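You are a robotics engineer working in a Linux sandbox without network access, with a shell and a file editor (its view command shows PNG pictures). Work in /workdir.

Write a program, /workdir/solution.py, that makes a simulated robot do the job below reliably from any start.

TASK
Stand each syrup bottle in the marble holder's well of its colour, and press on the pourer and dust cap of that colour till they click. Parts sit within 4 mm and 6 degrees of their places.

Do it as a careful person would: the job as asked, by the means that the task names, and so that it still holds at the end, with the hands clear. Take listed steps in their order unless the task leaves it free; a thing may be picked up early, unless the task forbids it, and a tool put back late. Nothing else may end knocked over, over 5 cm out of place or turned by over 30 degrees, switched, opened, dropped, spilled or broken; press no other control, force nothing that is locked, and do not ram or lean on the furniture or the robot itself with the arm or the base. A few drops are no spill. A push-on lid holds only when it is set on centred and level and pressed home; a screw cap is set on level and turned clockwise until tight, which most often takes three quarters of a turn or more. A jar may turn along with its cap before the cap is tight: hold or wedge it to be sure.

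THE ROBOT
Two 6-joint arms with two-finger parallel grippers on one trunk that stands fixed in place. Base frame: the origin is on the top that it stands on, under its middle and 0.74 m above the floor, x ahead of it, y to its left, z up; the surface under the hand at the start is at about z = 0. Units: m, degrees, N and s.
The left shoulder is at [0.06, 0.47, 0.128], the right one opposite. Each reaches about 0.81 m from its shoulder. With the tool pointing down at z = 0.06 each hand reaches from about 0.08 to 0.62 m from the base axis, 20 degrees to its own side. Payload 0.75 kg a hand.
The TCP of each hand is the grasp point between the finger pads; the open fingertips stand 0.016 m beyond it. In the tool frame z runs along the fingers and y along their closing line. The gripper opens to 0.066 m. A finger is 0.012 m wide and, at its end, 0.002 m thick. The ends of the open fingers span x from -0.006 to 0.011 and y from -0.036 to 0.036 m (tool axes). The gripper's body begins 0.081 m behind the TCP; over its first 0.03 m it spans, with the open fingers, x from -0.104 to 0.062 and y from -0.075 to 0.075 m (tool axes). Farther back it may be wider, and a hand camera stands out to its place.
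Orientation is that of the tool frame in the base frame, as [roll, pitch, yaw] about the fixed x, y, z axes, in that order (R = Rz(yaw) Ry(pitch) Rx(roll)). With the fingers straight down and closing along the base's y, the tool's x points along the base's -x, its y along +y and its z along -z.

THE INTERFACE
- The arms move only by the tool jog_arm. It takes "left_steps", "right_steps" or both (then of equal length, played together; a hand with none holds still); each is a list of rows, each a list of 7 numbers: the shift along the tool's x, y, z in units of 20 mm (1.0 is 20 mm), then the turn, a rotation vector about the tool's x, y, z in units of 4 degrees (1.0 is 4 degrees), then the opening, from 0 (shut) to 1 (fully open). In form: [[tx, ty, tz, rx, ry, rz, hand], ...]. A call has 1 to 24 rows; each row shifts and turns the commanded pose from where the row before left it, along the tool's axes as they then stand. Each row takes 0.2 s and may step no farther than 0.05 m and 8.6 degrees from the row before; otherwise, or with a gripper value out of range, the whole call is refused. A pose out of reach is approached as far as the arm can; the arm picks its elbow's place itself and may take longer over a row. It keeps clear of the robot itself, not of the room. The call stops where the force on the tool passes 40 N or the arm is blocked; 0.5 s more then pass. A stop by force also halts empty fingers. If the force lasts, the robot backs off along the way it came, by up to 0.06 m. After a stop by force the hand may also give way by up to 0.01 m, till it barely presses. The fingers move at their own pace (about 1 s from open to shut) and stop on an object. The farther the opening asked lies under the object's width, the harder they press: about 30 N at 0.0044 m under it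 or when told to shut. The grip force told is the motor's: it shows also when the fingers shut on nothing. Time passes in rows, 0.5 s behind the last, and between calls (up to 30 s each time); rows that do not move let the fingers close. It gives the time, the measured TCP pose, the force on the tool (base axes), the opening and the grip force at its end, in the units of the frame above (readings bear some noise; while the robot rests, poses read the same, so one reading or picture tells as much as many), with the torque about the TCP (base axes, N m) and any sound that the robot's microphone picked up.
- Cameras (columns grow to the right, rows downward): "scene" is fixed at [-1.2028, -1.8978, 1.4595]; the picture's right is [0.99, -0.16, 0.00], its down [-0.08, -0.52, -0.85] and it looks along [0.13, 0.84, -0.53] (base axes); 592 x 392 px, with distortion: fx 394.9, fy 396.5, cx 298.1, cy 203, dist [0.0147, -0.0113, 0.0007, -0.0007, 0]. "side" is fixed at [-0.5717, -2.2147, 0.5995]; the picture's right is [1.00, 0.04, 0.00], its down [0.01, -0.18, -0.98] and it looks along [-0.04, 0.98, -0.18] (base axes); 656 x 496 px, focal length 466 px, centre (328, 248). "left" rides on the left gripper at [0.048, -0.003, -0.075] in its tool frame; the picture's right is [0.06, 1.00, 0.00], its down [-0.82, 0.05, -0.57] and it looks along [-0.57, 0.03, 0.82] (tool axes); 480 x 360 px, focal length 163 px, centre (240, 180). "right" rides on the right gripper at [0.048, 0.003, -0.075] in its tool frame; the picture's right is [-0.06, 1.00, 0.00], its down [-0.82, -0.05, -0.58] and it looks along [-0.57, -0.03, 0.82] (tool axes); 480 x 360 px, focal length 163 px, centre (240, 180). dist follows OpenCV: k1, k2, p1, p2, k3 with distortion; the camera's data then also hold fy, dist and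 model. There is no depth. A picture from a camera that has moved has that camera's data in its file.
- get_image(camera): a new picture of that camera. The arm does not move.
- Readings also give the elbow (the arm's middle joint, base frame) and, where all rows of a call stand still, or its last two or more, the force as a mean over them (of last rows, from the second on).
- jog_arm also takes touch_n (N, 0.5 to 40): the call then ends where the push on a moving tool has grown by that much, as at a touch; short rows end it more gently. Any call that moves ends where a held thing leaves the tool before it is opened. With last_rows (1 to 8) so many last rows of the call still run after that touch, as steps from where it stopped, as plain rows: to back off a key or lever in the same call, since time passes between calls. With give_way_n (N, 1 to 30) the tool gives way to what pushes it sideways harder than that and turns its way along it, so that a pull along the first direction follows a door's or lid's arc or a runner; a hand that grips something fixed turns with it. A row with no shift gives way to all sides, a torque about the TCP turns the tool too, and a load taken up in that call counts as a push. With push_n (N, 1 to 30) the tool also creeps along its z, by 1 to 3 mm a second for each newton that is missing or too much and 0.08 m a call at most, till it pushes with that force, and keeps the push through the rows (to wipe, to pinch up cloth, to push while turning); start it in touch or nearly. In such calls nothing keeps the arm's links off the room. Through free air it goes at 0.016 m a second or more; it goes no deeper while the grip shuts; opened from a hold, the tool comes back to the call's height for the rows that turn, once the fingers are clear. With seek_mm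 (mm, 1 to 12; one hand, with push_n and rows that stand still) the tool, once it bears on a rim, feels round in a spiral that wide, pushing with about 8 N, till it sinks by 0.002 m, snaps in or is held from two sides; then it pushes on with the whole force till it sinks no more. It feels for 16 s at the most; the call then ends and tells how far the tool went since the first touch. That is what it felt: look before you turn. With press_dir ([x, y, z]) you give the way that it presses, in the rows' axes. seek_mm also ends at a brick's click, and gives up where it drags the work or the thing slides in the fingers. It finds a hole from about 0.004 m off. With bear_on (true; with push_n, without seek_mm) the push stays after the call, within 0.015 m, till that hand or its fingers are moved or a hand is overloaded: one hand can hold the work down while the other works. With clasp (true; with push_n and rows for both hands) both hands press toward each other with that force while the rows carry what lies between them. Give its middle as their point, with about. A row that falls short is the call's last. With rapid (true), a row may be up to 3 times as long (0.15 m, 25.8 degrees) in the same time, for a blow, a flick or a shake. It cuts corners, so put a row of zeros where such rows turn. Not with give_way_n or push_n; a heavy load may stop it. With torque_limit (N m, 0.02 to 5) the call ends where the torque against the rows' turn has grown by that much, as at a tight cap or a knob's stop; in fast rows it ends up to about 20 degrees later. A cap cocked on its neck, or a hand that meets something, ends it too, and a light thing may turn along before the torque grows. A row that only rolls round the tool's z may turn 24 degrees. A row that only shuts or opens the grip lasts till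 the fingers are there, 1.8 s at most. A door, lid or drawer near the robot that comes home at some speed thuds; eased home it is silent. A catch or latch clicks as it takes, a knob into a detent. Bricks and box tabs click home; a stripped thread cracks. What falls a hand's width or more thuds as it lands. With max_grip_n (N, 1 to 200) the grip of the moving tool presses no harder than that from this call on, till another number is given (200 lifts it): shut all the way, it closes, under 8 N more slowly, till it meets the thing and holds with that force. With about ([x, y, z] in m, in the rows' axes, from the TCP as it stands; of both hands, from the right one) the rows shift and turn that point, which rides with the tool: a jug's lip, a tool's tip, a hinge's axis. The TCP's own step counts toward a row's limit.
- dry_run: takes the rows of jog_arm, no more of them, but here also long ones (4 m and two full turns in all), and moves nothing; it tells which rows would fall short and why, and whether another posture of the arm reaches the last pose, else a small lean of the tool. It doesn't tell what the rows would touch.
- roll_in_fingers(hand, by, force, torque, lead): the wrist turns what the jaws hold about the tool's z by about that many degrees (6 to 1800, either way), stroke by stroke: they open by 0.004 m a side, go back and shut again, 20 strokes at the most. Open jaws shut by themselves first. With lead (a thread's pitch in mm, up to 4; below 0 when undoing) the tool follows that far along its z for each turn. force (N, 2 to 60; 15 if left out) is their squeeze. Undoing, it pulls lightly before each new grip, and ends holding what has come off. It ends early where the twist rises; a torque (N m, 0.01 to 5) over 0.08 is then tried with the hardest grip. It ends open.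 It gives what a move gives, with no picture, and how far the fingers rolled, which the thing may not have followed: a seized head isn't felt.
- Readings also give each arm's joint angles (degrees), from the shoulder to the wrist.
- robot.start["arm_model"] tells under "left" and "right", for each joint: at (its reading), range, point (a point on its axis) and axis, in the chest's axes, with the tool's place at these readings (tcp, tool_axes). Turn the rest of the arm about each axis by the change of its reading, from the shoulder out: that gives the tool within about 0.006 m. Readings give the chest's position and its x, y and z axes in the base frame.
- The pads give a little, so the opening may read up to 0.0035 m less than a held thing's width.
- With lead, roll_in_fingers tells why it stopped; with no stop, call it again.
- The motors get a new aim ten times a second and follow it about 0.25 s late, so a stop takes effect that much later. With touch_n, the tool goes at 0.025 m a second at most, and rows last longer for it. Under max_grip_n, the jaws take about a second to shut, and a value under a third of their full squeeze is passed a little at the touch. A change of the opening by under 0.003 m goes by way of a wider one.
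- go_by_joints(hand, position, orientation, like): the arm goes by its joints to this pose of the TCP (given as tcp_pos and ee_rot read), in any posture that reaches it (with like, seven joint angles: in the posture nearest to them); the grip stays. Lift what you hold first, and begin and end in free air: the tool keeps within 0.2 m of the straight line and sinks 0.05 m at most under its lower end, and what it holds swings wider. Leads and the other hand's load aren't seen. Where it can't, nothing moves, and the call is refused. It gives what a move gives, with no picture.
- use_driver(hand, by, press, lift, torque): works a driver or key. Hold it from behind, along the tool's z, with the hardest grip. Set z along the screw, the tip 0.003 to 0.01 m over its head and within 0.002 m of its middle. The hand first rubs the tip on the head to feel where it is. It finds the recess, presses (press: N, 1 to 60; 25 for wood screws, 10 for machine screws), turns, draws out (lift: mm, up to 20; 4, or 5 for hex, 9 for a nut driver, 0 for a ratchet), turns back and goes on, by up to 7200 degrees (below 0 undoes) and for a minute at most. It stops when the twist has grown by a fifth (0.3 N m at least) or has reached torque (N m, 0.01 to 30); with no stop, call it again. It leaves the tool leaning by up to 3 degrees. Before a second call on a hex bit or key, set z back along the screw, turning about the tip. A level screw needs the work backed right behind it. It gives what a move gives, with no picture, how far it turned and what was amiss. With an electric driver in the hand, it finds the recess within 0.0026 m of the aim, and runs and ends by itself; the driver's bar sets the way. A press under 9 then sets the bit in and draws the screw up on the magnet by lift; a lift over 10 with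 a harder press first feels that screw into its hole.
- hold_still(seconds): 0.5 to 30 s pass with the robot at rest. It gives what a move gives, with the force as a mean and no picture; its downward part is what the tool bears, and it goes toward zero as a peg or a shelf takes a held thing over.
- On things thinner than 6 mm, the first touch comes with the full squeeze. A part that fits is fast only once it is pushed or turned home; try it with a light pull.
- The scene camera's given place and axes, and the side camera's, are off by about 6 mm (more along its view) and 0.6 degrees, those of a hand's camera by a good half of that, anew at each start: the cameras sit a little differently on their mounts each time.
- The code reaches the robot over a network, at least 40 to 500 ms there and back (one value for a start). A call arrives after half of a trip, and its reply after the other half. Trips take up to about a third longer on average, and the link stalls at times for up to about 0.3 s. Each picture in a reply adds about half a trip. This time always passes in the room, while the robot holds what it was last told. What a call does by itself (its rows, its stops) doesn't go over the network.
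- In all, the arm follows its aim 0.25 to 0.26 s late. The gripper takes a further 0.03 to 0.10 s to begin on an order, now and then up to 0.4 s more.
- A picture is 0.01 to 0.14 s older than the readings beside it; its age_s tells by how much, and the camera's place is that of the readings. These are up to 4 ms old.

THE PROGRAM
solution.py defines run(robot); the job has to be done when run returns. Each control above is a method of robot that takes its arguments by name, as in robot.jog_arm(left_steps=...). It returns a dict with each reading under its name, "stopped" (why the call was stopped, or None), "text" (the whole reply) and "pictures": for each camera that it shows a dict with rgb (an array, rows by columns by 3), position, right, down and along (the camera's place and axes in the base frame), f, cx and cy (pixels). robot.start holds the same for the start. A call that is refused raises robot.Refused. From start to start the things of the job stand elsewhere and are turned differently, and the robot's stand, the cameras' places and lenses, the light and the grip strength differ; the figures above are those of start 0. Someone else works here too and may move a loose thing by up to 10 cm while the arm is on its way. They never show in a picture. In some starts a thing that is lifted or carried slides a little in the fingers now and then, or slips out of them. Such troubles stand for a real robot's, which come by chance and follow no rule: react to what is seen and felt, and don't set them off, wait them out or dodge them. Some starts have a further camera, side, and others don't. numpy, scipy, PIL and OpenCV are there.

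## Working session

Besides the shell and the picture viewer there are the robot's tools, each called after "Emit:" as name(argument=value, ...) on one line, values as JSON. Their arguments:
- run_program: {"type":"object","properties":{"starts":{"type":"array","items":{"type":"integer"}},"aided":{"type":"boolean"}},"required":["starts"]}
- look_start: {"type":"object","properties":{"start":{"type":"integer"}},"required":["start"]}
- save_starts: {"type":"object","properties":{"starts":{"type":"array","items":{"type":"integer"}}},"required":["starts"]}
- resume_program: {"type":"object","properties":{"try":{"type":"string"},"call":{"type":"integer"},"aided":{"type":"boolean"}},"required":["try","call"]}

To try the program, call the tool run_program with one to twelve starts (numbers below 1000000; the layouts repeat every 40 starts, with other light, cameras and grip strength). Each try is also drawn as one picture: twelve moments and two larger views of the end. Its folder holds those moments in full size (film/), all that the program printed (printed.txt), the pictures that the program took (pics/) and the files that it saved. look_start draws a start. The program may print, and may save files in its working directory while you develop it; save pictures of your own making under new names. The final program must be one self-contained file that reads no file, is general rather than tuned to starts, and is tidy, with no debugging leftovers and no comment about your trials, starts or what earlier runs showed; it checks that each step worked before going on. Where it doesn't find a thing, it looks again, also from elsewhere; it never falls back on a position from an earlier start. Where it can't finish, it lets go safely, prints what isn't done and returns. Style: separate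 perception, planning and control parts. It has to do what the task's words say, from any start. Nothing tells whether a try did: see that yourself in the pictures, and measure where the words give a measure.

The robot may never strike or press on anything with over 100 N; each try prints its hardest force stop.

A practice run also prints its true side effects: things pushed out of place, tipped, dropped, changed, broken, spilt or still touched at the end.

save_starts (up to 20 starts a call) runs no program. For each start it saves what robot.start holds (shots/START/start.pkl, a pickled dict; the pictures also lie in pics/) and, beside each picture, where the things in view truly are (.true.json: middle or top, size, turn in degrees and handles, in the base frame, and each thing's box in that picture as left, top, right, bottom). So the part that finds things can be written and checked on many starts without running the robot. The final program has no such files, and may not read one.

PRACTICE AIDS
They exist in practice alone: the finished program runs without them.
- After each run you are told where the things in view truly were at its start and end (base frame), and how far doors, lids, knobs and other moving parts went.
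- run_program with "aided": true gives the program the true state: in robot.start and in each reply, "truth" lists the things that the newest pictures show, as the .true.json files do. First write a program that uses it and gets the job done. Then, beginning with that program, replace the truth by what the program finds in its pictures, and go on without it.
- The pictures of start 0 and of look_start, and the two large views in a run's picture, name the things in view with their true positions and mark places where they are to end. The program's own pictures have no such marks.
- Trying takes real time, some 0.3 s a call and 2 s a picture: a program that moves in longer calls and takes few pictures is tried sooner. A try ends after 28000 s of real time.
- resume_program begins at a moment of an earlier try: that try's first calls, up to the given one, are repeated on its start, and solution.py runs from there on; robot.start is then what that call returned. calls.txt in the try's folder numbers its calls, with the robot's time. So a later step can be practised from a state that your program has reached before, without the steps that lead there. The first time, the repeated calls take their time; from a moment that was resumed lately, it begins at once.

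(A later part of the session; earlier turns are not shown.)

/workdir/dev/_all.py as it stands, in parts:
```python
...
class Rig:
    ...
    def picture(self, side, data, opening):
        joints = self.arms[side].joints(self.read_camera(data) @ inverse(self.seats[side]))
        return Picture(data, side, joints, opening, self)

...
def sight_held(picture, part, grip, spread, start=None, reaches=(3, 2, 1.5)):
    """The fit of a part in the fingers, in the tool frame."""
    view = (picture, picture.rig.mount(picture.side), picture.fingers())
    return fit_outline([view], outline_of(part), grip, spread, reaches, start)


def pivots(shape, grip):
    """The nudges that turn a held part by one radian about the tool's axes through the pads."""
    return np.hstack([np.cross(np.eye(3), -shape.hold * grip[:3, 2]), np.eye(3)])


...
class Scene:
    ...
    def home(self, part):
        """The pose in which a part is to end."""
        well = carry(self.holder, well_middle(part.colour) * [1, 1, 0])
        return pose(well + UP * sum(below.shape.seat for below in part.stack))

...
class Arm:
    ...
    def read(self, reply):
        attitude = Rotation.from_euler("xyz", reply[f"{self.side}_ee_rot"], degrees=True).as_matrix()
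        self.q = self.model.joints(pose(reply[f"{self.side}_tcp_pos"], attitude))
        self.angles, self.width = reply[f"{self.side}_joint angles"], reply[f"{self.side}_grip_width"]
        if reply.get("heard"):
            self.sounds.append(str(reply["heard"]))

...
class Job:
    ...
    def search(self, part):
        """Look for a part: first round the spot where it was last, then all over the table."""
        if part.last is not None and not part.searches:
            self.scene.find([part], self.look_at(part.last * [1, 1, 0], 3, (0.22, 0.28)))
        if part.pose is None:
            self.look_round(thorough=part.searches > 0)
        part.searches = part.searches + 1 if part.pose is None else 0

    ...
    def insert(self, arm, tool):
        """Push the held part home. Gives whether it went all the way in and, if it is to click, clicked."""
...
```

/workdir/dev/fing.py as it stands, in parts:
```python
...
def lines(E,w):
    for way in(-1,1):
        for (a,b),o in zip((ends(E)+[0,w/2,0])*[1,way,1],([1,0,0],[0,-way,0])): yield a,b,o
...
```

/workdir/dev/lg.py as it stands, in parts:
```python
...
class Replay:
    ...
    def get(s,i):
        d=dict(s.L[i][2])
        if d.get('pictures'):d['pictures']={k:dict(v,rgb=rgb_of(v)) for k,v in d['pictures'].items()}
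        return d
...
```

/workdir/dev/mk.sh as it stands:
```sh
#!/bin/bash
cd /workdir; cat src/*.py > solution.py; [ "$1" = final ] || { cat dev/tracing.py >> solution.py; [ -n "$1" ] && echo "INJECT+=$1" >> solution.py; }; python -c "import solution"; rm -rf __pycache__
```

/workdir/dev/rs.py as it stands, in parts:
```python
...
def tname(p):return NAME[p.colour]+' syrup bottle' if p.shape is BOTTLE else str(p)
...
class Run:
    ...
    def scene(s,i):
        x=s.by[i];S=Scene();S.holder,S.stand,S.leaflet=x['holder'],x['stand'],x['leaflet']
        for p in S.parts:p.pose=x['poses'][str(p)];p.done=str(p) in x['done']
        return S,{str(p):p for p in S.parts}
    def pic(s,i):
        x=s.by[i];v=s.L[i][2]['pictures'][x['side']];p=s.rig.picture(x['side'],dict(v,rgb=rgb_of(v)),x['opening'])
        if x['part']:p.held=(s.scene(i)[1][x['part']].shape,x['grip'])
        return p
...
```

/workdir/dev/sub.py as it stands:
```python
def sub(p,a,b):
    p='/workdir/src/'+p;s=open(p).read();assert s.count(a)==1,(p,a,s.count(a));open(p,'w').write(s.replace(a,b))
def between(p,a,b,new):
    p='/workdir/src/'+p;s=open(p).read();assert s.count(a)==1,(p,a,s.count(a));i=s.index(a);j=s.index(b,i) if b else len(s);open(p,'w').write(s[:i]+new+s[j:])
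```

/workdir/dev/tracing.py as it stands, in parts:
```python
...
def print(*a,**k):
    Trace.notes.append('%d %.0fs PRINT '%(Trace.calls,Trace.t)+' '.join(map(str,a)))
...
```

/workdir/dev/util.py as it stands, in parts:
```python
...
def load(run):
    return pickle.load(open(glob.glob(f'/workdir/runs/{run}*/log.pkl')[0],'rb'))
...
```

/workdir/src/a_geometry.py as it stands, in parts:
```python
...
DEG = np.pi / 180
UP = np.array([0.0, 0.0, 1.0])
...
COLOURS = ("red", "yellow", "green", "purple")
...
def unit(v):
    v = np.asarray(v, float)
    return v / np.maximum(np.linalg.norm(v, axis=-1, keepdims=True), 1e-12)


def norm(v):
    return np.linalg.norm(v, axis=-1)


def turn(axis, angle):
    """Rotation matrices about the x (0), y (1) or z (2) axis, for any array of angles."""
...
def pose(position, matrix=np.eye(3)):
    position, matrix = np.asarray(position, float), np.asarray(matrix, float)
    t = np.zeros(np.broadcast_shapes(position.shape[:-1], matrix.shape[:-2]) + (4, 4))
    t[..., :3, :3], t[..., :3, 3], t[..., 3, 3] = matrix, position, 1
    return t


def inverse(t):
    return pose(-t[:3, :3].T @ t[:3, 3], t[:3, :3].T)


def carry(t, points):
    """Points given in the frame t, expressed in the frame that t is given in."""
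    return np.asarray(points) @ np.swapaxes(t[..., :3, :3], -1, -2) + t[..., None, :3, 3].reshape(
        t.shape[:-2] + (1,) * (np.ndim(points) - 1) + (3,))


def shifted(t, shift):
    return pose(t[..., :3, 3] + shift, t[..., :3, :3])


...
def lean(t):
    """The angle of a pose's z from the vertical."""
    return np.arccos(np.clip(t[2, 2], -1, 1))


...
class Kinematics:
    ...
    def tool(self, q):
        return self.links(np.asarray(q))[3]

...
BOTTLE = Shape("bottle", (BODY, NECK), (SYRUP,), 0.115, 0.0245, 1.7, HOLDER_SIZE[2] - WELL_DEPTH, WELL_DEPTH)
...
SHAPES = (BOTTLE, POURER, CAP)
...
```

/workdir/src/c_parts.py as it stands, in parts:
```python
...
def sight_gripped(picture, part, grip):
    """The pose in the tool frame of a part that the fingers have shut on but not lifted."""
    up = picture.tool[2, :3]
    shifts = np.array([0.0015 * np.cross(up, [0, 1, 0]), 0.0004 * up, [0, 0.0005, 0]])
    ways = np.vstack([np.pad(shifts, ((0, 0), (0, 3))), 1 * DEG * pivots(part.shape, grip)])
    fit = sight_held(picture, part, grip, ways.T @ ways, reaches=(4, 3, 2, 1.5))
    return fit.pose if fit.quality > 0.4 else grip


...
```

```bash
cd /workdir && cat > dev/chk.py <<'EOF'
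import sys; sys.path.insert(0,'/workdir/dev')
from rs import *
for d in sorted(glob.glob(f'/workdir/runs/{sys.argv[1]}_*/log.pkl')):
    T={}
    for n,k,r in pickle.load(open(d,'rb')):T.update({t['name']:t for t in r.get('truth',[])})
    h=T['marble bottle holder'];S=Scene();S.holder=pose(np.r_[h['centre'][:2],0],turn(2,h['yaw']*DEG))
    e=[(norm(np.array(T[tname(p)]['centre'])-carry(S.home(p),UP*p.shape.height/2)),T[tname(p)]['tilt']) for p in S.parts]
    print(d.split('/')[-2],'%.1f mm %d deg'%(max(x for x,_ in e)*1000,max(t for _,t in e)),end='; ')
EOF
OMP_NUM_THREADS=1 python dev/chk.py 027; echo; OMP_NUM_THREADS=1 python dev/chk.py 025; echo
f(){ awk -v a=$2 -v b=$3 '$1>=a && $1<=b' runs/027_start$1/notes.txt | sed -E 's/ [0-9]+s / /' | cut -c1-125; echo; }
f 96 388 402; f 97 416 430;  f 97 455 469; f 99 290 315 | grep -v held
```

```text
027_start100 2.1 mm 0 deg; 027_start101 2.7 mm 0 deg; 027_start102 2.3 mm 0 deg; 027_start90 2.3 mm 0 deg; 027_start92 2.1 mm 0 deg; 027_start93 2.3 mm 0 deg; 027_start94 2.2 mm 0 deg; 027_start95 2.4 mm 0 deg; 027_start96 2.4 mm 0 deg; 027_start97 1.7 mm 0 deg; 027_start98 1.9 mm 0 deg; 027_start99 2.3 mm 0 deg; 
025_start80 2.4 mm 0 deg; 025_start81 2.7 mm 0 deg; 025_start82 1.6 mm 0 deg; 025_start83 2.3 mm 0 deg; 025_start84 2.0 mm 0 deg; 025_start85 1.6 mm 0 deg; 025_start86 2.3 mm 0 deg; 025_start87 2.1 mm 0 deg; 025_start88 2.2 mm 0 deg; 025_start89 1.9 mm 0 deg; 025_start90 478.4 mm 90 deg; 025_start91 2.1 mm 0 deg; 
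389  lowered in 4 (0.1,1.3,1.6) 
391  gripped hold(4.0,0.0,9.2) ax(-26.4,-0.2) -> hold(5.5,0.4,8.8) ax(-26.2,-0.6) w 14.4 e(-2,-2,1)
393  held hold(5.5,0.4,8.8) ax(-26.2,-0.6) q0.96/45 w 14.4 e(-1,-1,1) lean 1 T1
395 carried final (319,10,189) slope 26 q (61,21,72,3,62,-12)
396  held hold(5.5,0.4,8.8) ax(-26.2,-0.6) q1.00/45 w 14.4 e(-0,-2,2) lean 0 T0
396  measure green pourer 1 q0.90/104 d(0.4,-0.9,-0.1) e(-0,-0,-0)
398  settled in 2 (-0.2,0.3,-1.0)
399  held hold(5.5,0.4,8.8) ax(-26.2,-0.6) q1.00/45 w 14.4 e(-1,-2,2) lean 0 T1
399  measure green pourer 2 q0.88/214 d(0.3,-0.9,0.1) e(-0,-0,0)
399  over TRUE(1,3,30) tilt 1
401  lowered in 2 (0.2,3.5,23.7) TRUE(1,4,22) tilt 2
402  bear 6.0 (-1.3,-0.1,23.4) TRUE(1,4,21) tilt 2
402 PRINT The green dust cap did not go in; lining it up again.

416  lowered in 3 (-0.9,0.7,-0.4) 
418  gripped hold(3.2,0.0,8.0) ax(-26.2,0.2) -> hold(4.6,-0.0,7.8) ax(-26.0,0.9) w 14.1 e(-1,-3,1)
420  held hold(4.6,-0.0,7.8) ax(-26.0,0.9) q0.84/45 w 14.1 e(-2,-3,2) lean 1 T1
421 carried final (237,79,188) slope 26 q (72,27,64,2,64,7)
422  held hold(4.6,-0.0,7.8) ax(-26.0,0.9) q0.73/45 w 14.1 e(-0,-3,2) lean 1 T1
422  measure green pourer 1 q0.74/104 d(0.5,-0.9,-0.8) e(0,-1,-1)
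426  settled in 4 (0.2,-0.4,0.7)
427  held hold(4.6,-0.0,7.8) ax(-26.0,0.9) q0.69/45 w 14.1 e(-0,-4,3) lean 0 T1
427  measure green pourer 2 q0.78/215 d(0.9,-0.8,-1.0) e(1,-0,-1)
427  over TRUE(0,3,31) tilt 1
429  lowered in 2 (-1.0,2.4,25.1) TRUE(-2,4,21) tilt 2
430  bear 6.0 (-1.8,-1.4,24.9) TRUE(-1,4,22) tilt 1
430 PRINT The green dust cap did not go in; lining it up again.

456  lowered in 3 (-0.6,0.1,-0.2) 
458  gripped hold(2.8,0.0,8.0) ax(-41.9,0.0) -> hold(4.5,-0.0,7.1) ax(-42.1,-0.4) w 14.3 e(1,-1,-0)
460  held hold(4.5,-0.0,7.1) ax(-42.1,-0.4) q1.00/51 w 14.3 e(1,-0,-0) lean 1 T1
462 carried final (249,152,187) slope 42 q (73,34,58,-1,46,9)
463  held hold(4.5,-0.0,7.1) ax(-42.1,-0.4) q0.94/51 w 14.3 e(1,-1,1) lean 1 T1
463  measure purple pourer 1 q0.84/118 d(1.5,1.8,-1.0) e(1,-0,-1)
465  settled in 2 (0.2,0.5,-0.0)
466  held hold(4.5,-0.0,7.1) ax(-42.1,-0.4) q0.75/51 w 14.3 e(0,-2,1) lean 0 T0
466  measure purple pourer 2 q0.84/253 d(1.7,1.7,-0.8) e(1,-0,-1)
466  over TRUE(0,2,32) tilt 0
468  lowered in 2 (-0.5,4.2,23.4) TRUE(-2,5,21) tilt 3
469  bear 6.0 (-1.7,0.4,22.8) TRUE(-2,4,21) tilt 1
469 PRINT The purple dust cap did not go in; lining it up again.

290  lowered in 4 (-0.1,1.0,-0.1) TRUE(0,-1,1) tilt 1
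291 heard snap
291  bear 6 (0.1,0.9,-1.2) TRUE(0,-1,-1) tilt 0
295  released TRUE(0,0,-1) tilt 0
295 == take purple pourer right at (182,-408,35) slope 26 cost 11 
301  recognise purple pourer e(2,-0,-1) lean 0
302 PRINT Trying another way: the right arm cannot reach that far.
304 == take purple pourer right at (183,-408,32) slope 26 cost 13 
307  recognise purple pourer e(2,-1,-1) lean 0
308 PRINT Trying another way: the right arm cannot reach that far.
310 == take purple pourer right at (185,-407,30) slope 10 cost 14 
314  recognise purple pourer e(3,0,-0) lean 0
```

```bash
cd /workdir && cat > /tmp/a.py <<'EOF'
import sys,re; sys.path.insert(0,'/workdir/dev')
from rs import *
rows=[]
for d in sorted(glob.glob('/workdir/runs/02[567]_*/notes.txt')+glob.glob('/workdir/runs/019_*/notes.txt')):
    R=Run(d.split('/')[-2]);cur=None;lines=open(d).read().split('\n')
    for k,l in enumerate(lines):
        if '== take' in l:cur=l;first=True;dx=None
        m=re.search(r'gripped hold\(([-\d.]+),.*-> hold\(([-\d.]+),[-\d.]+,([-\d.]+)',l)
        if m:dx=float(m[2])-float(m[1])
        m=re.search(r'^(\d+) .* over TRUE\(([-\d]+),([-\d]+)',l)
        if m and first and 'bottle' not in cur:
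            first=False;x=[s for s in R.S if s['i']<=int(m[1])+3 and s['part']][-1];t=R.pic(x['i']).tool
            e=np.array([float(m[2]),float(m[3]),0]);a=unit(t[:3,0]*[1,1,0]);b=np.cross(UP,a)
            miss=any('did not go in' in q for q in lines[k:k+5])
            rows.append(('cap' in cur,np.arccos(-t[2,2])/DEG,e@a,e@b,miss,dx,COLOURS.index(cur.split('take ')[1].split()[0])))
r=np.array(rows,float)
for cap in (1,0):
    for lo,hi in((0,5),(5,14),(14,22),(22,30),(30,60)):
        s=r[(r[:,0]==cap)&(r[:,1]>=lo)&(r[:,1]<hi)]
        if len(s):print(cap,lo,hi,len(s),'ahead %.2f±%.2f aside %.2f±%.2f miss %d  dx %.2f corr %.2f'%(s[:,2].mean(),s[:,2].std(),s[:,3].mean(),s[:,3].std(),s[:,4].sum(),s[:,5].mean(),np.corrcoef(s[:,2],s[:,5])[0,1]))
    for c in range(4):
        s=r[(r[:,0]==cap)&(r[:,6]==c)];print('  ',COLOURS[c],len(s),'%.2f±%.2f'%(s[:,2].mean(),s[:,2].std()),int(s[:,4].sum()))
s=r[r[:,0]==1];print(np.polyfit(s[:,5],s[:,2],1));print(r[r[:,4]==1])
EOF
OMP_NUM_THREADS=1 python /tmp/a.py
```

```text
1 0 5 15 ahead 0.76±1.28 aside 0.30±0.60 miss 0  dx -0.55 corr -0.80
1 5 14 37 ahead 0.46±1.28 aside 0.03±0.86 miss 0  dx -0.49 corr -0.66
1 14 22 27 ahead -0.03±1.52 aside 0.04±0.80 miss 0  dx -0.23 corr -0.76
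1 22 30 31 ahead -1.01±1.41 aside 0.04±0.96 miss 4  dx 0.42 corr -0.71
1 30 60 39 ahead -0.53±1.47 aside -0.08±0.78 miss 2  dx 0.21 corr -0.76
   red 37 0.13±1.51 0
   yellow 38 -0.33±1.43 1
   green 37 -0.62±1.45 4
   purple 37 0.17±1.58 1
0 0 5 29 ahead 0.10±0.78 aside 0.10±0.82 miss 0  dx 0.14 corr -0.09
0 5 14 53 ahead 0.40±1.03 aside -0.18±0.76 miss 0  dx -0.26 corr -0.56
0 14 22 27 ahead 0.70±1.23 aside 0.14±0.71 miss 0  dx -0.77 corr -0.42
0 22 30 21 ahead 0.37±0.98 aside -0.33±0.75 miss 0  dx -0.35 corr -0.34
0 30 60 20 ahead 0.89±1.17 aside 0.01±0.74 miss 0  dx -0.59 corr -0.03
   red 38 0.37±0.94 0
   yellow 38 0.38±1.09 0
   green 37 0.54±1.00 0
   purple 37 0.54±1.22 0
[-1.2  -0.26]
[[ 1.   34.5  -4.11 -0.28  1.    2.7   1.  ]
 [ 1.   25.8  -3.19  1.68  1.    1.5   2.  ]
 [ 1.   25.98 -4.43  0.64  1.    1.6   2.  ]
 [ 1.   26.3  -3.16  0.04  1.    1.5   2.  ]
 [ 1.   26.11 -2.85 -0.95  1.    1.4   2.  ]
 [ 1.   42.36 -1.9  -0.62  1.    1.7   3.  ]]
```

```bash
cd /workdir && cat > /tmp/a.py <<'EOF'
import sys,re; sys.path.insert(0,'/workdir/dev')
from rs import *
V=[(1.5,.4,1),(1.,.6,1),(.8,.8,1),(.6,.8,1),(.5,1.,1),(.3,1.,1),(.8,.8,.5),(.6,.8,.5),(.6,.8,2),(.4,.6,1)]
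def sg(picture,part,grip,a,u,t):
    up=picture.tool[2,:3]
    shifts=np.array([a*1e-3*np.cross(up,[0,1,0]),u*1e-3*up,[0,.0005,0]])
    ways=np.vstack([np.pad(shifts,((0,0),(0,3))),t*DEG*pivots(part.shape,grip)])
    fit=sight_held(picture,part,grip,ways.T@ways,reaches=(4,3,2,1.5))
    return fit.pose if fit.quality>.4 else grip
rows=[]
for d in sorted(glob.glob('/workdir/runs/02[567]_*/notes.txt')+glob.glob('/workdir/runs/019_*/notes.txt')):
    R=Run(d.split('/')[-2]);cur=None;lines=open(d).read().split('\n')
    for k,l in enumerate(lines):
        if '== take' in l:cur=l;first=True
        m=re.search(r'^(\d+) .* over TRUE\(([-\d]+),([-\d]+),([-\d]+)',l)
        if m and first:
            first=False;x=[s for s in R.S if s['i']<=int(m[1])+3 and s['part']][-1];R.rig.errors=x['errors'];t=R.pic(x['i']).tool
            y=[s for s in R.S if s['i']<x['i'] and s['by']=='take'][-1];S,P=R.scene(y['i']);part=P[x['part']];p=R.pic(y['i'])
            if part.pose is None or lean(part.pose)>.1:continue
            g=inverse(p.tool)@part.pose;g=shifted(g,-carry(g,UP*part.shape.hold)*[0,1,0])
            G=[sg(p,part,g,*v) for v in V]+[g]
            if norm((G[0]-x['grip'])[:3,3])>(.0004 if part.shape is not BOTTLE else .002):continue
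            e=np.array([float(m[2]),float(m[3]),0]);a=unit(t[:3,0]*[1,1,0]);b=np.cross(UP,a)
            E=[e+1000*t[:3,:3]@(G[0]-q)[:3,3] for q in G]
            rows.append((SHAPES.index(part.shape),np.arccos(-t[2,2])/DEG,[q@a for q in E],[q@b for q in E]))
for k in (2,1,0):
    A=np.array([r[2] for r in rows if r[0]==k]);B=np.array([r[3] for r in rows if r[0]==k]);print(SHAPES[k].name,len(A))
    for j,v in enumerate(V+['none']):print('  ',v,'ahead %.2f±%.2f aside ±%.2f  max %.1f  >2.8: %d'%(A[:,j].mean(),A[:,j].std(),B[:,j].std(),np.hypot(A,B)[:,j].max(),(np.hypot(A,B)[:,j]>2.8).sum()))
EOF
OMP_NUM_THREADS=1 python /tmp/a.py
```

```text
dust cap 100
   (1.5, 0.4, 1) ahead -0.04±1.42 aside ±0.78  max 4.1  >2.8: 10
   (1.0, 0.6, 1) ahead -0.01±1.29 aside ±0.78  max 3.5  >2.8: 4
   (0.8, 0.8, 1) ahead 0.01±1.19 aside ±0.78  max 3.1  >2.8: 2
   (0.6, 0.8, 1) ahead 0.04±1.17 aside ±0.78  max 3.0  >2.8: 1
   (0.5, 1.0, 1) ahead 0.05±1.13 aside ±0.78  max 2.9  >2.8: 1
   (0.3, 1.0, 1) ahead 0.08±1.12 aside ±0.78  max 2.8  >2.8: 1
   (0.8, 0.8, 0.5) ahead 0.03±1.20 aside ±0.77  max 3.1  >2.8: 2
   (0.6, 0.8, 0.5) ahead 0.07±1.18 aside ±0.78  max 3.0  >2.8: 2
   (0.6, 0.8, 2) ahead -0.04±1.15 aside ±0.79  max 3.1  >2.8: 1
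   (0.4, 0.6, 1) ahead 0.07±1.18 aside ±0.78  max 3.0  >2.8: 2
   none ahead 0.15±1.13 aside ±0.74  max 3.0  >2.8: 2
pourer 107
   (1.5, 0.4, 1) ahead 0.47±1.06 aside ±0.79  max 3.2  >2.8: 5
   (1.0, 0.6, 1) ahead 0.44±1.05 aside ±0.79  max 3.1  >2.8: 5
   (0.8, 0.8, 1) ahead 0.42±1.04 aside ±0.79  max 3.1  >2.8: 5
   (0.6, 0.8, 1) ahead 0.42±1.03 aside ±0.79  max 3.1  >2.8: 5
   (0.5, 1.0, 1) ahead 0.41±1.02 aside ±0.79  max 3.0  >2.8: 5
   (0.3, 1.0, 1) ahead 0.42±1.02 aside ±0.79  max 3.0  >2.8: 4
   (0.8, 0.8, 0.5) ahead 0.40±1.04 aside ±0.81  max 3.1  >2.8: 5
   (0.6, 0.8, 0.5) ahead 0.40±1.03 aside ±0.81  max 3.1  >2.8: 4
   (0.6, 0.8, 2) ahead 0.46±1.05 aside ±0.78  max 3.2  >2.8: 5
   (0.4, 0.6, 1) ahead 0.42±1.02 aside ±0.79  max 3.1  >2.8: 5
   none ahead 0.41±1.11 aside ±0.82  max 3.3  >2.8: 3
bottle 138
   (1.5, 0.4, 1) ahead -0.23±0.94 aside ±0.99  max 3.6  >2.8: 1
   (1.0, 0.6, 1) ahead -0.22±0.93 aside ±0.99  max 3.7  >2.8: 1
   (0.8, 0.8, 1) ahead -0.21±0.93 aside ±1.00  max 3.7  >2.8: 1
   (0.6, 0.8, 1) ahead -0.22±0.93 aside ±0.99  max 3.7  >2.8: 1
   (0.5, 1.0, 1) ahead -0.23±0.93 aside ±0.99  max 3.7  >2.8: 1
   (0.3, 1.0, 1) ahead -0.26±0.95 aside ±0.99  max 3.7  >2.8: 1
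   (0.8, 0.8, 0.5) ahead -0.23±0.93 aside ±1.01  max 3.7  >2.8: 1
   (0.6, 0.8, 0.5) ahead -0.24±0.93 aside ±1.01  max 3.7  >2.8: 1
   (0.6, 0.8, 2) ahead -0.22±0.94 aside ±0.99  max 3.8  >2.8: 1
   (0.4, 0.6, 1) ahead -0.26±0.95 aside ±1.00  max 4.0  >2.8: 1
   none ahead -0.16±0.98 aside ±1.27  max 3.4  >2.8: 5
```

```bash
cd /workdir && python - <<'EOF'
import sys; sys.path.insert(0,'/workdir/dev')
from sub import *
sub('c_parts.py','0.0015 * np.cross(up, [0, 1, 0]), 0.0004 * up','0.0006 * np.cross(up, [0, 1, 0]), 0.0009 * up')
EOF
f(){ awk -v a=$2 -v b=$3 '$1>=a && $1<=b' runs/027_start$1/notes.txt | sed -E 's/ [0-9]+s / /' | cut -c1-170; echo; }
grep bearings runs/027_start100/notes.txt runs/027_start102/notes.txt | cut -c20-260; f 100 290 304 | grep -v held; f 102 318 332 | grep -v held; f 99 314 326
python - <<'EOF'
import pickle
L=pickle.load(open('/workdir/runs/027_start99/log.pkl','rb'))
for i in (302,308):print(L[i][2]['text'][:330].replace('\n',' | '))
EOF
```

```text
otes.txt:63 126s bearings 19 off (-7.8,-0.3,0.0) rb:e(1,-3,-2) rp:e(0,-9,11) rd:e(-1,-1,0) yb:e(3,1,-1) yp:e(-1,-0,-1) yd:e(-1,-0,-1) gb:e(1,-2,1) gp:e(-2,0,-0) gd:e(-1,-0,-2) pb:e(3,-6,1) pp:e(-1,-1,-1) pd:e(-1,1,-2)
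otes.txt:62 114s bearings 23 off (-6.2,-2.0,0.0) rb:e(-0,-1,0) rp:e(-1,1,-0) rd:e(-1,-0,0) yb:e(-1,0,-1) yp:e(0,1,0) yd:e(-1,-0,1) gb:e(0,-2,-1) gp:e(-1,-0,-0) gd:e(-1,1,0) pb:e(0,-2,1) pp:e(6,-7,-9)L pd:e(-2,-0,0)
292  released TRUE(0,0,-1) tilt 0
292 == take red pourer right at (267,-80,25) slope 34 cost 6 
297  recognise red pourer e(-1,1,-0) lean 90
297 PRINT Trying another way: the red pourer is not as it was last seen.
298 == take red pourer right at (266,-76,26) slope 25 cost 34 L
301  recognise red pourer e(-0,1,-3) lean 90
303  settled in 2 (-0.3,-0.4,1.0)
304  recognise red pourer e(-0,0,-1) lean 90
304  measure red pourer 2 q0.70/330 d(-0.4,-1.0,1.6) e(-1,-1,0)

320  released TRUE(0,0,-1) tilt 0
320 == take purple pourer right at (494,-72,33) slope 44 cost 15 L
325  recognise purple pourer e(-1,1,-1) lean 0
325 PRINT Trying another way: the purple pourer is not as it was last seen.
326 == take purple pourer right at (487,-63,31) slope 26 cost 2 
329  recognise purple pourer e(0,2,-4) lean 0
330  settled in 1 (-0.2,0.4,-1.4)
331  recognise purple pourer e(-0,1,-2) lean 0
331  measure purple pourer 2 q0.89/244 d(-0.3,-0.3,0.5) e(-1,0,-1)
332  settled in 1 (0.8,-0.6,0.1)

314  recognise purple pourer e(3,0,-0) lean 0
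316  settled in 2 (0.6,0.2,0.3)
317  recognise purple pourer e(2,0,2) lean 0
317  measure purple pourer 2 q0.96/190 d(-0.3,-0.2,1.2) e(2,0,4)
323  lowered in 6 (0.3,-0.1,0.1) 
325  gripped hold(3.5,-0.0,8.1) ax(10.0,-0.0) -> hold(3.9,0.2,8.3) ax(10.1,-0.1) w 25.4 e(2,-0,4)

t: 560.5 | left_tcp_pos: [0.3052, 0.4695, 0.2994] | left_ee_rot: [-179.9, -0.3, 179.7] | left_wrist_force: [-0.5, -0.4, -0.3] | left_moment: [0.0, -0.03, -0.01] | left_grip_width: 0.0506 | left_finger_force: 0.0 | left_joint angles: [0.0, -19.8, 0.0, 96.6, 0.1, 103.6, -0.3] | left_elbow: [0.014, 0.47, 0.4301] | right_tcp_pos: [0.1821, -0.4149, 0.
t: 570.4 | left_tcp_pos: [0.3052, 0.4695, 0.2994] | left_ee_rot: [-179.9, -0.3, 179.7] | left_wrist_force: [0.0, -0.5, 0.0] | left_moment: [-0.01, 0.02, -0.01] | left_grip_width: 0.0506 | left_finger_force: 0.0 | left_joint angles: [0.0, -19.8, 0.0, 96.6, 0.1, 103.6, -0.3] | left_elbow: [0.014, 0.47, 0.4301] | right_tcp_pos: [0.1799, -0.4125, 0.0
```

```bash
cd /workdir && dev/mk.sh final && wc -l solution.py && grep -n -i "truth\|pickle\|open(\|trace\|inject" solution.py; awk 'length>120{print FNR}' solution.py; ls runs | sed 's/.*_start//' | sort -n | tail -2; md5sum solution.py
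```

```text
2202 solution.py
101
102
54a2dbab2546e340fe42f8571819367c  solution.py
```

Emit:
run_program(starts=[103,104,105,106,107,108,109,110,111,112])

```text
start 103: the program ran to its end; ended at 918 s after 497 calls; force stops 0; side effects: none; picture: runs/028_start103/film.png
truly, at the start (base frame, m): marble bottle holder middle [0.273, 0.069, 0.021], turned 88.0 degrees; blood orange syrup bottle middle [0.387, 0.411, 0.063], turned 0.0 degrees; lemon syrup bottle middle [0.1, 0.251, 0.063], turned -87.0 degrees; mint syrup bottle middle [0.411, 0.157, 0.063], turned -48.0 degrees; blackcurrant syrup bottle middle [0.306, 0.344, 0.063], turned -45.0 degrees; red dust cap middle [0.351, -0.273, 0.04], turned -171.0 degrees; yellow pourer middle [0.375, -0.016, 0.031], turned -127.0 degrees; yellow dust cap middle [0.399, -0.158, 0.04], turned -161.0 degrees; green pourer middle [0.317, -0.441, 0.031], turned 49.0 degrees; green dust cap middle [0.41, -0.322, 0.04], turned -99.0 degrees; purple pourer middle [0.203, -0.273, 0.031], turned 124.0 degrees; purple dust cap middle [0.39, -0.283, 0.04], turned 4.0 degrees; pourer stand middle [0.375, -0.267, 0.013], turned -93.0 degrees; syrup leaflet middle [0.595, -0.031, 0.133], turned -96.0 degrees
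truly, at the end (base frame, m): marble bottle holder middle [0.273, 0.069, 0.021], turned 88.0 degrees; blood orange syrup bottle middle [0.257, -0.046, 0.077], turned -48.0 degrees; lemon syrup bottle middle [0.259, 0.032, 0.077], turned -74.0 degrees; mint syrup bottle middle [0.264, 0.108, 0.077], turned -71.0 degrees; blackcurrant syrup bottle middle [0.267, 0.185, 0.077], turned -69.0 degrees; red pourer middle [0.257, -0.046, 0.154], turned -66.0 degrees; red dust cap middle [0.257, -0.046, 0.177], turned -111.0 degrees; yellow pourer middle [0.259, 0.032, 0.154], turned -163.0 degrees; yellow dust cap middle [0.259, 0.032, 0.177], turned -131.0 degrees; green pourer middle [0.264, 0.108, 0.154], turned 37.0 degrees; green dust cap middle [0.264, 0.108, 0.177], turned -98.0 degrees; purple pourer middle [0.267, 0.185, 0.154], turned 51.0 degrees; pourer stand middle [0.375, -0.267, 0.013], turned -93.0 degrees
All parts are in their places.

start 104: the program ran to its end; ended at 996 s after 468 calls; force stops 0; side effects: none; picture: runs/028_start104/film.png
truly, at the start (base frame, m): marble bottle holder middle [0.224, -0.155, 0.021], turned 11.0 degrees; blood orange syrup bottle middle [0.101, 0.078, 0.063], turned 65.0 degrees; lemon syrup bottle middle [0.301, -0.021, 0.063], turned -109.0 degrees; mint syrup bottle middle [0.454, 0.108, 0.063], turned 131.0 degrees; blackcurrant syrup bottle middle [0.396, 0.006, 0.063], turned -38.0 degrees; red pourer middle [0.211, -0.654, 0.031], turned 15.0 degrees; red dust cap middle [0.321, -0.499, 0.04], turned 28.0 degrees; yellow pourer middle [0.207, -0.427, 0.031], turned -57.0 degrees; yellow dust cap middle [0.288, -0.378, 0.04], turned 90.0 degrees; green pourer middle [0.397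, -0.305, 0.031], turned 8.0 degrees; green dust cap middle [0.288, -0.436, 0.04], turned 90.0 degrees; purple pourer middle [0.451, -0.524, 0.031], turned -144.0 degrees; purple dust cap middle [0.288, -0.552, 0.04], turned 90.0 degrees; pourer stand middle [0.318, -0.465, 0.013], turned -90.0 degrees; syrup leaflet middle [0.578, -0.157, 0.133], turned -88.0 degrees
truly, at the end (base frame, m): marble bottle holder middle [0.224, -0.155, 0.021], turned 11.0 degrees; blood orange syrup bottle middle [0.108, -0.167, 0.077], turned 66.0 degrees; lemon syrup bottle middle [0.183, -0.15, 0.077], turned -96.0 degrees; mint syrup bottle middle [0.259, -0.135, 0.077], turned 109.0 degrees; blackcurrant syrup bottle middle [0.332, -0.122, 0.077], turned -51.0 degrees; red pourer middle [0.108, -0.167, 0.154], turned 147.0 degrees; red dust cap middle [0.108, -0.167, 0.177], turned 110.0 degrees; yellow pourer middle [0.183, -0.15, 0.154], turned 14.0 degrees; yellow dust cap middle [0.183, -0.15, 0.177], turned 127.0 degrees; green pourer middle [0.259, -0.135, 0.154], turned 46.0 degrees; green dust cap middle [0.259, -0.135, 0.177], turned 151.0 degrees; purple pourer middle [0.332, -0.122, 0.154], turned -72.0 degrees; purple dust cap middle [0.332, -0.122, 0.177], turned 173.0 degrees; pourer stand middle [0.318, -0.465, 0.013], turned -90.0 degrees
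Trying another way: the fingers did not shut on the green dust cap as they should.
Trying another way: the green dust cap is not as it was last seen.
All parts are in their places.

start 105: the program ran to its end; ended at 966 s after 507 calls; force stops 0; side effects: none; picture: runs/028_start105/film.png
truly, at the start (base frame, m): marble bottle holder middle [0.257, 0.016, 0.021], turned -92.0 degrees; blood orange syrup bottle middle [0.131, 0.09, 0.063], turned -148.0 degrees; lemon syrup bottle middle [0.251, 0.284, 0.063], turned 86.0 degrees; mint syrup bottle middle [0.383, 0.415, 0.063], turned 52.0 degrees; blackcurrant syrup bottle middle [0.141, 0.228, 0.063], turned -35.0 degrees; red pourer middle [0.401, -0.264, 0.031], turned -70.0 degrees; red dust cap middle [0.258, -0.357, 0.04], turned -108.0 degrees; yellow pourer middle [0.363, -0.365, 0.031], turned 59.0 degrees; green pourer middle [0.001, -0.151, 0.031], turned 143.0 degrees; purple pourer middle [0.384, -0.129, 0.031], turned -110.0 degrees; purple dust cap middle [0.228, -0.452, 0.04], turned 96.0 degrees; syrup leaflet middle [0.544, 0.004, 0.133], turned -81.0 degrees; pourer stand middle [0.248, -0.362, 0.013], turned -84.0 degrees
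truly, at the end (base frame, m): marble bottle holder middle [0.257, 0.016, 0.021], turned -92.0 degrees; blood orange syrup bottle middle [0.273, 0.131, 0.077], turned -124.0 degrees; lemon syrup bottle middle [0.27, 0.055, 0.077], turned 74.0 degrees; mint syrup bottle middle [0.268, -0.022, 0.077], turned -75.0 degrees; blackcurrant syrup bottle middle [0.265, -0.099, 0.077], turned -60.0 degrees; red pourer middle [0.273, 0.131, 0.154], turned 16.0 degrees; red dust cap middle [0.273, 0.131, 0.177], turned 5.0 degrees; yellow pourer middle [0.27, 0.055, 0.154], turned 107.0 degrees; yellow dust cap middle [0.27, 0.055, 0.177], turned 156.0 degrees; green pourer middle [0.268, -0.022, 0.154], turned 95.0 degrees; green dust cap middle [0.268, -0.022, 0.177], turned 132.0 degrees; purple pourer middle [0.265, -0.099, 0.154], turned -98.0 degrees; purple dust cap middle [0.265, -0.099, 0.177], turned 120.0 degrees; pourer stand middle [0.248, -0.362, 0.013], turned -84.0 degrees
Trying another way: the green bottle has left the fingers.
While drawing back, the left arm stopped in row 1 (left hand): the held thing left the tool; the commanded pose is now the measured one.
Trying another way: the purple dust cap is not as it was last seen.
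All parts are in their places.

start 106: the program ran to its end; ended at 775 s after 435 calls; force stops 0; side effects: none; picture: runs/028_start106/film.png
truly, at the start (base frame, m): marble bottle holder middle [0.227, 0.014, 0.021], turned -21.0 degrees; blood orange syrup bottle middle [0.393, 0.403, 0.063], turned -8.0 degrees; lemon syrup bottle middle [0.169, 0.318, 0.063], turned -42.0 degrees; mint syrup bottle middle [0.204, 0.221, 0.063], turned -141.0 degrees; blackcurrant syrup bottle middle [0.356, 0.234, 0.063], turned -27.0 degrees; red pourer middle [0.328, -0.448, 0.031], turned -38.0 degrees; red dust cap middle [0.266, -0.318, 0.04], turned -179.0 degrees; yellow dust cap middle [0.323, -0.158, 0.04], turned -124.0 degrees; green pourer middle [0.415, -0.336, 0.031], turned -160.0 degrees; green dust cap middle [0.283, -0.197, 0.04], turned 44.0 degrees; purple pourer middle [0.406, -0.162, 0.031], turned -37.0 degrees; purple dust cap middle [0.272, -0.243, 0.04], turned 180.0 degrees; pourer stand middle [0.318, -0.265, 0.013], turned -90.0 degrees; syrup leaflet middle [0.595, 0.058, 0.133], turned -90.0 degrees
truly, at the end (base frame, m): marble bottle holder middle [0.227, 0.014, 0.021], turned -21.0 degrees; blood orange syrup bottle middle [0.126, 0.064, 0.077], turned -81.0 degrees; lemon syrup bottle middle [0.195, 0.037, 0.077], turned -6.0 degrees; mint syrup bottle middle [0.267, 0.012, 0.077], turned -154.0 degrees; blackcurrant syrup bottle middle [0.337, -0.017, 0.077], turned -63.0 degrees; red pourer middle [0.126, 0.064, 0.154], turned 47.0 degrees; yellow pourer middle [0.195, 0.037, 0.154], turned 81.0 degrees; yellow dust cap middle [0.195, 0.037, 0.177], turned -99.0 degrees; green pourer middle [0.267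, 0.012, 0.154], turned -100.0 degrees; green dust cap middle [0.267, 0.012, 0.177], turned 69.0 degrees; purple pourer middle [0.337, -0.017, 0.154], turned 24.0 degrees; purple dust cap middle [0.337, -0.017, 0.177], turned -169.0 degrees; pourer stand middle [0.318, -0.265, 0.013], turned -90.0 degrees
All parts are in their places.

start 107: the program ran to its end; ended at 959 s after 510 calls; force stops 0; side effects: none; picture: runs/028_start107/film.png
truly, at the start (base frame, m): marble bottle holder middle [0.297, 0.04, 0.021], turned -86.0 degrees; blood orange syrup bottle middle [0.337, 0.299, 0.063], turned -86.0 degrees; lemon syrup bottle middle [0.195, 0.378, 0.063], turned -78.0 degrees; mint syrup bottle middle [0.121, 0.129, 0.063], turned -118.0 degrees; blackcurrant syrup bottle middle [0.243, 0.283, 0.063], turned 151.0 degrees; red pourer middle [0.432, 0.011, 0.031], turned -18.0 degrees; red dust cap middle [0.182, -0.216, 0.04], turned 44.0 degrees; yellow pourer middle [0.369, -0.31, 0.031], turned -40.0 degrees; yellow dust cap middle [0.269, -0.357, 0.04], turned -42.0 degrees; green pourer middle [0.376, -0.207, 0.031], turned -70.0 degrees; green dust cap middle [0.263, -0.24, 0.04], turned 154.0 degrees; purple pourer middle [0.46, -0.066, 0.031], turned -110.0 degrees; purple dust cap middle [0.188, -0.372, 0.04], turned 87.0 degrees; pourer stand middle [0.222, -0.286, 0.013], turned -93.0 degrees
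truly, at the end (base frame, m): marble bottle holder middle [0.297, 0.04, 0.021], turned -86.0 degrees; blood orange syrup bottle middle [0.3, 0.156, 0.077], turned -113.0 degrees; lemon syrup bottle middle [0.307, 0.078, 0.077], turned -5.0 degrees; mint syrup bottle middle [0.311, 0.001, 0.077], turned -94.0 degrees; blackcurrant syrup bottle middle [0.316, -0.072, 0.077], turned -170.0 degrees; red pourer middle [0.3, 0.156, 0.154], turned -19.0 degrees; red dust cap middle [0.3, 0.156, 0.177], turned 66.0 degrees; yellow pourer middle [0.307, 0.078, 0.154], turned -15.0 degrees; yellow dust cap middle [0.307, 0.078, 0.177], turned 43.0 degrees; green pourer middle [0.311, 0.001, 0.154], turned -47.0 degrees; green dust cap middle [0.311, 0.001, 0.177], turned 176.0 degrees; purple pourer middle [0.316, -0.072, 0.154], turned -98.0 degrees; purple dust cap middle [0.316, -0.072, 0.177], turned 143.0 degrees; pourer stand middle [0.222, -0.286, 0.013], turned -93.0 degrees
Trying another way: the left arm stopped in row 1 (left hand): the held thing left the tool; the commanded pose is now the measured one.
Trying another way: the purple dust cap is not as it was last seen.
All parts are in their places.

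start 108: the program ran to its end; ended at 913 s after 507 calls; force stops 0; side effects: none; picture: runs/028_start108/film.png
truly, at the start (base frame, m): marble bottle holder middle [0.093, 0.217, 0.021], turned 32.0 degrees; blood orange syrup bottle middle [0.263, 0.446, 0.063], turned -89.0 degrees; lemon syrup bottle middle [-0.046, 0.378, 0.063], turned -15.0 degrees; mint syrup bottle middle [0.329, 0.558, 0.063], turned -127.0 degrees; blackcurrant syrup bottle middle [0.355, 0.471, 0.063], turned -143.0 degrees; red pourer middle [0.242, -0.342, 0.031], turned -144.0 degrees; yellow pourer middle [0.444, -0.093, 0.031], turned -150.0 degrees; green pourer middle [0.327, -0.035, 0.013], turned 90.0 degrees; purple pourer middle [0.083, 0.048, 0.031], turned -171.0 degrees; syrup leaflet middle [0.51, 0.178, 0.133], turned -87.0 degrees
truly, at the end (base frame, m): marble bottle holder middle [0.093, 0.217, 0.021], turned 32.0 degrees; blood orange syrup bottle middle [-0.008, 0.167, 0.077], turned 163.0 degrees; lemon syrup bottle middle [0.057, 0.207, 0.077], turned -88.0 degrees; mint syrup bottle middle [0.121, 0.248, 0.077], turned 147.0 degrees; blackcurrant syrup bottle middle [0.185, 0.288, 0.077], turned 158.0 degrees; red pourer middle [-0.008, 0.167, 0.154], turned 23.0 degrees; red dust cap middle [-0.008, 0.167, 0.177], turned -53.0 degrees; yellow pourer middle [0.057, 0.207, 0.154], turned -55.0 degrees; yellow dust cap middle [0.057, 0.207, 0.177], turned -111.0 degrees; green pourer middle [0.121, 0.248, 0.154], turned -146.0 degrees; green dust cap middle [0.121, 0.248, 0.177], turned -150.0 degrees; purple pourer middle [0.185, 0.288, 0.154], turned -123.0 degrees; purple dust cap middle [0.185, 0.288, 0.177], turned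 153.0 degrees; syrup leaflet middle [0.51, 0.178, 0.133], turned -87.0 degrees
All parts are in their places.

start 109: the program ran to its end; ended at 1137 s after 507 calls; force stops 0; side effects: none; picture: runs/028_start109/film.png
truly, at the start (base frame, m): marble bottle holder middle [0.289, -0.001, 0.021], turned -89.0 degrees; blood orange syrup bottle middle [0.428, 0.234, 0.063], turned -179.0 degrees; lemon syrup bottle middle [0.145, 0.051, 0.063], turned -10.0 degrees; mint syrup bottle middle [0.326, 0.418, 0.063], turned 93.0 degrees; blackcurrant syrup bottle middle [0.269, 0.332, 0.063], turned -114.0 degrees; red pourer middle [0.172, -0.392, 0.031], turned -127.0 degrees; red dust cap middle [0.366, -0.249, 0.04], turned -178.0 degrees; yellow pourer middle [0.365, -0.497, 0.013], turned -7.0 degrees; yellow dust cap middle [0.332, -0.214, 0.04], turned 84.0 degrees; green pourer middle [0.241, -0.216, 0.031], turned -120.0 degrees; green dust cap middle [0.4, -0.348, 0.04], turned -66.0 degrees; purple pourer middle [0.387, -0.142, 0.031], turned 104.0 degrees; purple dust cap middle [0.308, -0.375, 0.04], turned -26.0 degrees; syrup leaflet middle [0.601, 0.023, 0.133], turned -87.0 degrees; pourer stand middle [0.353, -0.304, 0.013], turned -96.0 degrees
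truly, at the end (base frame, m): marble bottle holder middle [0.289, -0.001, 0.021], turned -89.0 degrees; blood orange syrup bottle middle [0.298, 0.115, 0.077], turned 157.0 degrees; lemon syrup bottle middle [0.3, 0.039, 0.077], turned 13.0 degrees; mint syrup bottle middle [0.3, -0.039, 0.077], turned 47.0 degrees; blackcurrant syrup bottle middle [0.302, -0.113, 0.077], turned 162.0 degrees; red pourer middle [0.298, 0.115, 0.154], turned -55.0 degrees; red dust cap middle [0.298, 0.115, 0.177], turned -91.0 degrees; yellow pourer middle [0.3, 0.039, 0.154], turned 102.0 degrees; yellow dust cap middle [0.3, 0.039, 0.177], turned 128.0 degrees; green pourer middle [0.3, -0.039, 0.154], turned -85.0 degrees; green dust cap middle [0.3, -0.039, 0.177], turned -29.0 degrees; purple pourer middle [0.302, -0.113, 0.154], turned 139.0 degrees; purple dust cap middle [0.302, -0.113, 0.177], turned -3.0 degrees; pourer stand middle [0.353, -0.304, 0.013], turned -96.0 degrees
All parts are in their places.

start 110: the program ran to its end; ended at 833 s after 471 calls; force stops 0; side effects: none; picture: runs/028_start110/film.png
truly, at the start (base frame, m): marble bottle holder middle [0.279, 0.045, 0.021], turned -93.0 degrees; blood orange syrup bottle middle [0.313, 0.275, 0.063], turned 105.0 degrees; lemon syrup bottle middle [0.216, 0.265, 0.063], turned -142.0 degrees; mint syrup bottle middle [0.387, 0.316, 0.063], turned -76.0 degrees; blackcurrant syrup bottle middle [0.404, 0.022, 0.063], turned 91.0 degrees; red pourer middle [0.179, 0.044, 0.031], turned -35.0 degrees; red dust cap middle [0.344, -0.356, 0.04], turned -122.0 degrees; yellow pourer middle [0.44, -0.057, 0.031], turned 16.0 degrees; yellow dust cap middle [0.293, -0.291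, 0.04], turned -76.0 degrees; green pourer middle [0.36, -0.197, 0.031], turned -173.0 degrees; green dust cap middle [0.292, -0.338, 0.04], turned 157.0 degrees; purple pourer middle [0.104, -0.089, 0.031], turned 103.0 degrees; purple dust cap middle [0.31, -0.44, 0.04], turned 88.0 degrees; pourer stand middle [0.343, -0.354, 0.013], turned -92.0 degrees; syrup leaflet middle [0.585, -0.112, 0.133], turned -86.0 degrees
truly, at the end (base frame, m): marble bottle holder middle [0.279, 0.045, 0.021], turned -93.0 degrees; blood orange syrup bottle middle [0.297, 0.159, 0.077], turned 94.0 degrees; lemon syrup bottle middle [0.293, 0.084, 0.077], turned -154.0 degrees; mint syrup bottle middle [0.289, 0.005, 0.077], turned -112.0 degrees; blackcurrant syrup bottle middle [0.282, -0.069, 0.077], turned 103.0 degrees; red pourer middle [0.297, 0.159, 0.154], turned -36.0 degrees; red dust cap middle [0.297, 0.159, 0.177], turned -26.0 degrees; yellow pourer middle [0.293, 0.084, 0.154], turned -9.0 degrees; yellow dust cap middle [0.293, 0.084, 0.177], turned -15.0 degrees; green pourer middle [0.289, 0.005, 0.154], turned 162.0 degrees; green dust cap middle [0.289, 0.005, 0.177], turned 170.0 degrees; purple pourer middle [0.282, -0.069, 0.154], turned 80.0 degrees; purple dust cap middle [0.282, -0.069, 0.177], turned 136.0 degrees; pourer stand middle [0.343, -0.354, 0.013], turned -92.0 degrees
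All parts are in their places.

start 111: the program crashed; ended at 4 s after 2 calls; force stops 0; side effects: none; picture: runs/028_start111/film.png
truly, at the start (base frame, m): marble bottle holder middle [0.242, -0.039, 0.021], turned 178.0 degrees; blood orange syrup bottle middle [0.264, 0.206, 0.063], turned -155.0 degrees; lemon syrup bottle middle [0.378, 0.137, 0.063], turned -97.0 degrees; mint syrup bottle middle [0.354, 0.294, 0.063], turned -177.0 degrees; blackcurrant syrup bottle middle [0.122, 0.313, 0.063], turned -173.0 degrees; red pourer middle [0.201, -0.17, 0.031], turned 147.0 degrees; red dust cap middle [0.309, -0.314, 0.04], turned 90.0 degrees; yellow pourer middle [0.151, -0.174, 0.031], turned 12.0 degrees; yellow dust cap middle [0.339, -0.204, 0.04], turned -15.0 degrees; green pourer middle [0.364, -0.133, 0.013], turned -168.0 degrees; green dust cap middle [0.345, -0.242, 0.04], turned 21.0 degrees; purple pourer middle [0.471, -0.328, 0.031], turned -49.0 degrees; purple dust cap middle [0.304, -0.36, 0.04], turned -150.0 degrees; syrup leaflet middle [0.596, -0.049, 0.133], turned -86.0 degrees; pourer stand middle [0.339, -0.285, 0.013], turned -90.0 degrees
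truly, at the end (base frame, m): marble bottle holder middle [0.242, -0.039, 0.021], turned 178.0 degrees; blood orange syrup bottle middle [0.264, 0.206, 0.063], turned -155.0 degrees; lemon syrup bottle middle [0.378, 0.137, 0.063], turned -97.0 degrees; mint syrup bottle middle [0.354, 0.294, 0.063], turned -177.0 degrees; blackcurrant syrup bottle middle [0.122, 0.313, 0.063], turned -173.0 degrees; red pourer middle [0.201, -0.17, 0.031], turned 147.0 degrees; red dust cap middle [0.309, -0.314, 0.04], turned 90.0 degrees; yellow pourer middle [0.151, -0.174, 0.031], turned 12.0 degrees; yellow dust cap middle [0.339, -0.204, 0.04], turned -15.0 degrees; green pourer middle [0.364, -0.133, 0.013], turned -168.0 degrees; green dust cap middle [0.345, -0.242, 0.04], turned 21.0 degrees; purple pourer middle [0.471, -0.328, 0.031], turned -49.0 degrees; purple dust cap middle [0.304, -0.36, 0.04], turned -150.0 degrees; syrup leaflet middle [0.596, -0.049, 0.133], turned -86.0 degrees; pourer stand middle [0.339, -0.285, 0.013], turned -90.0 degrees
  r = _umath_linalg.det(a, signature=signature)
Not done: red bottle, red pourer, red dust cap, yellow bottle, yellow pourer, yellow dust cap, green bottle, green pourer, green dust cap, purple bottle, purple pourer, purple dust cap.
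Traceback (most recent call last):
  File "solution.py", line 2197, in run
    job.get_bearings()
    ~~~~~~~~~~~~~~~~^^
  File "solution.py", line 1895, in get_bearings
    pictures = self.first_look()
  File "solution.py", line 1873, in first_look
    self.attempt(arm, swing, arm, self.planner.rest[arm.side])
    ~~~~~~~~~~~~^^^^^^^^^^^^^^^^^^^^^^^^^^^^^^^^^^^^^^^^^^^^^^
  File "solution.py", line 2113, in attempt
    return step(*arguments)
  File "solution.py", line 1868, in swing
    arm.follow(np.linspace(arm.q, posture, 9))
    ~~~~~~~~~~^^^^^^^^^^^^^^^^^^^^^^^^^^^^^^^^
  File "solution.py", line 1714, in follow
    self.take_up()
    ~~~~~~~~~~~~^^
  File "solution.py", line 1671, in take_up
    orientation=Rotation.from_matrix(tool[:3, :3]).as_euler("xyz", degrees=True).tolist()))
                ~~~~~~~~~~~~~~~~~~~~^^^^^^^^^^^^^^
  File "scipy/spatial/transform/_rotation.pyx", line 1159, in scipy.spatial.transform._rotation.Rotation.from_matrix
numpy.linalg.LinAlgError: SVD did not converge

start 112: the program ran to its end; ended at 974 s after 481 calls; force stops 0; side effects: none; picture: runs/028_start112/film.png
truly, at the start (base frame, m): marble bottle holder middle [0.232, 0.073, 0.021], turned 11.0 degrees; blood orange syrup bottle middle [0.133, 0.242, 0.063], turned 97.0 degrees; lemon syrup bottle middle [0.224, 0.238, 0.063], turned -94.0 degrees; mint syrup bottle middle [0.347, 0.281, 0.063], turned -110.0 degrees; blackcurrant syrup bottle middle [0.267, 0.463, 0.063], turned 112.0 degrees; red pourer middle [0.427, -0.38, 0.031], turned 63.0 degrees; red dust cap middle [0.319, -0.247, 0.04], turned 96.0 degrees; yellow pourer middle [0.246, -0.05, 0.031], turned 126.0 degrees; yellow dust cap middle [0.328, -0.123, 0.04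], turned 171.0 degrees; green dust cap middle [0.313, -0.189, 0.04], turned 96.0 degrees; purple pourer middle [0.266, -0.438, 0.031], turned 134.0 degrees; purple dust cap middle [0.399, -0.238, 0.04], turned 63.0 degrees; pourer stand middle [0.346, -0.215, 0.013], turned -84.0 degrees; syrup leaflet middle [0.551, -0.028, 0.133], turned -85.0 degrees
truly, at the end (base frame, m): marble bottle holder middle [0.232, 0.073, 0.021], turned 11.0 degrees; blood orange syrup bottle middle [0.119, 0.061, 0.077], turned 87.0 degrees; lemon syrup bottle middle [0.194, 0.078, 0.077], turned -107.0 degrees; mint syrup bottle middle [0.268, 0.092, 0.077], turned -133.0 degrees; blackcurrant syrup bottle middle [0.342, 0.105, 0.077], turned 78.0 degrees; red pourer middle [0.119, 0.061, 0.154], turned 136.0 degrees; red dust cap middle [0.119, 0.061, 0.177], turned 144.0 degrees; yellow pourer middle [0.194, 0.078, 0.154], turned 126.0 degrees; yellow dust cap middle [0.194, 0.078, 0.177], turned -164.0 degrees; green pourer middle [0.268, 0.092, 0.154], turned 61.0 degrees; green dust cap middle [0.268, 0.092, 0.177], turned 99.0 degrees; purple pourer middle [0.342, 0.105, 0.154], turned 110.0 degrees; purple dust cap middle [0.342, 0.105, 0.177], turned -5.0 degrees; pourer stand middle [0.346, -0.215, 0.013], turned -84.0 degrees
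Trying another way: the fingers did not shut on the purple dust cap as they should.
Trying another way: the purple dust cap is not as it was last seen.
All parts are in their places.
```

Emit:
save_starts(starts=[111])

```text
shots/111: start.pkl, pics/000_scene.true.json, pics/000_right.true.json, pics/000_left.true.json, pics/000_side.true.json
```

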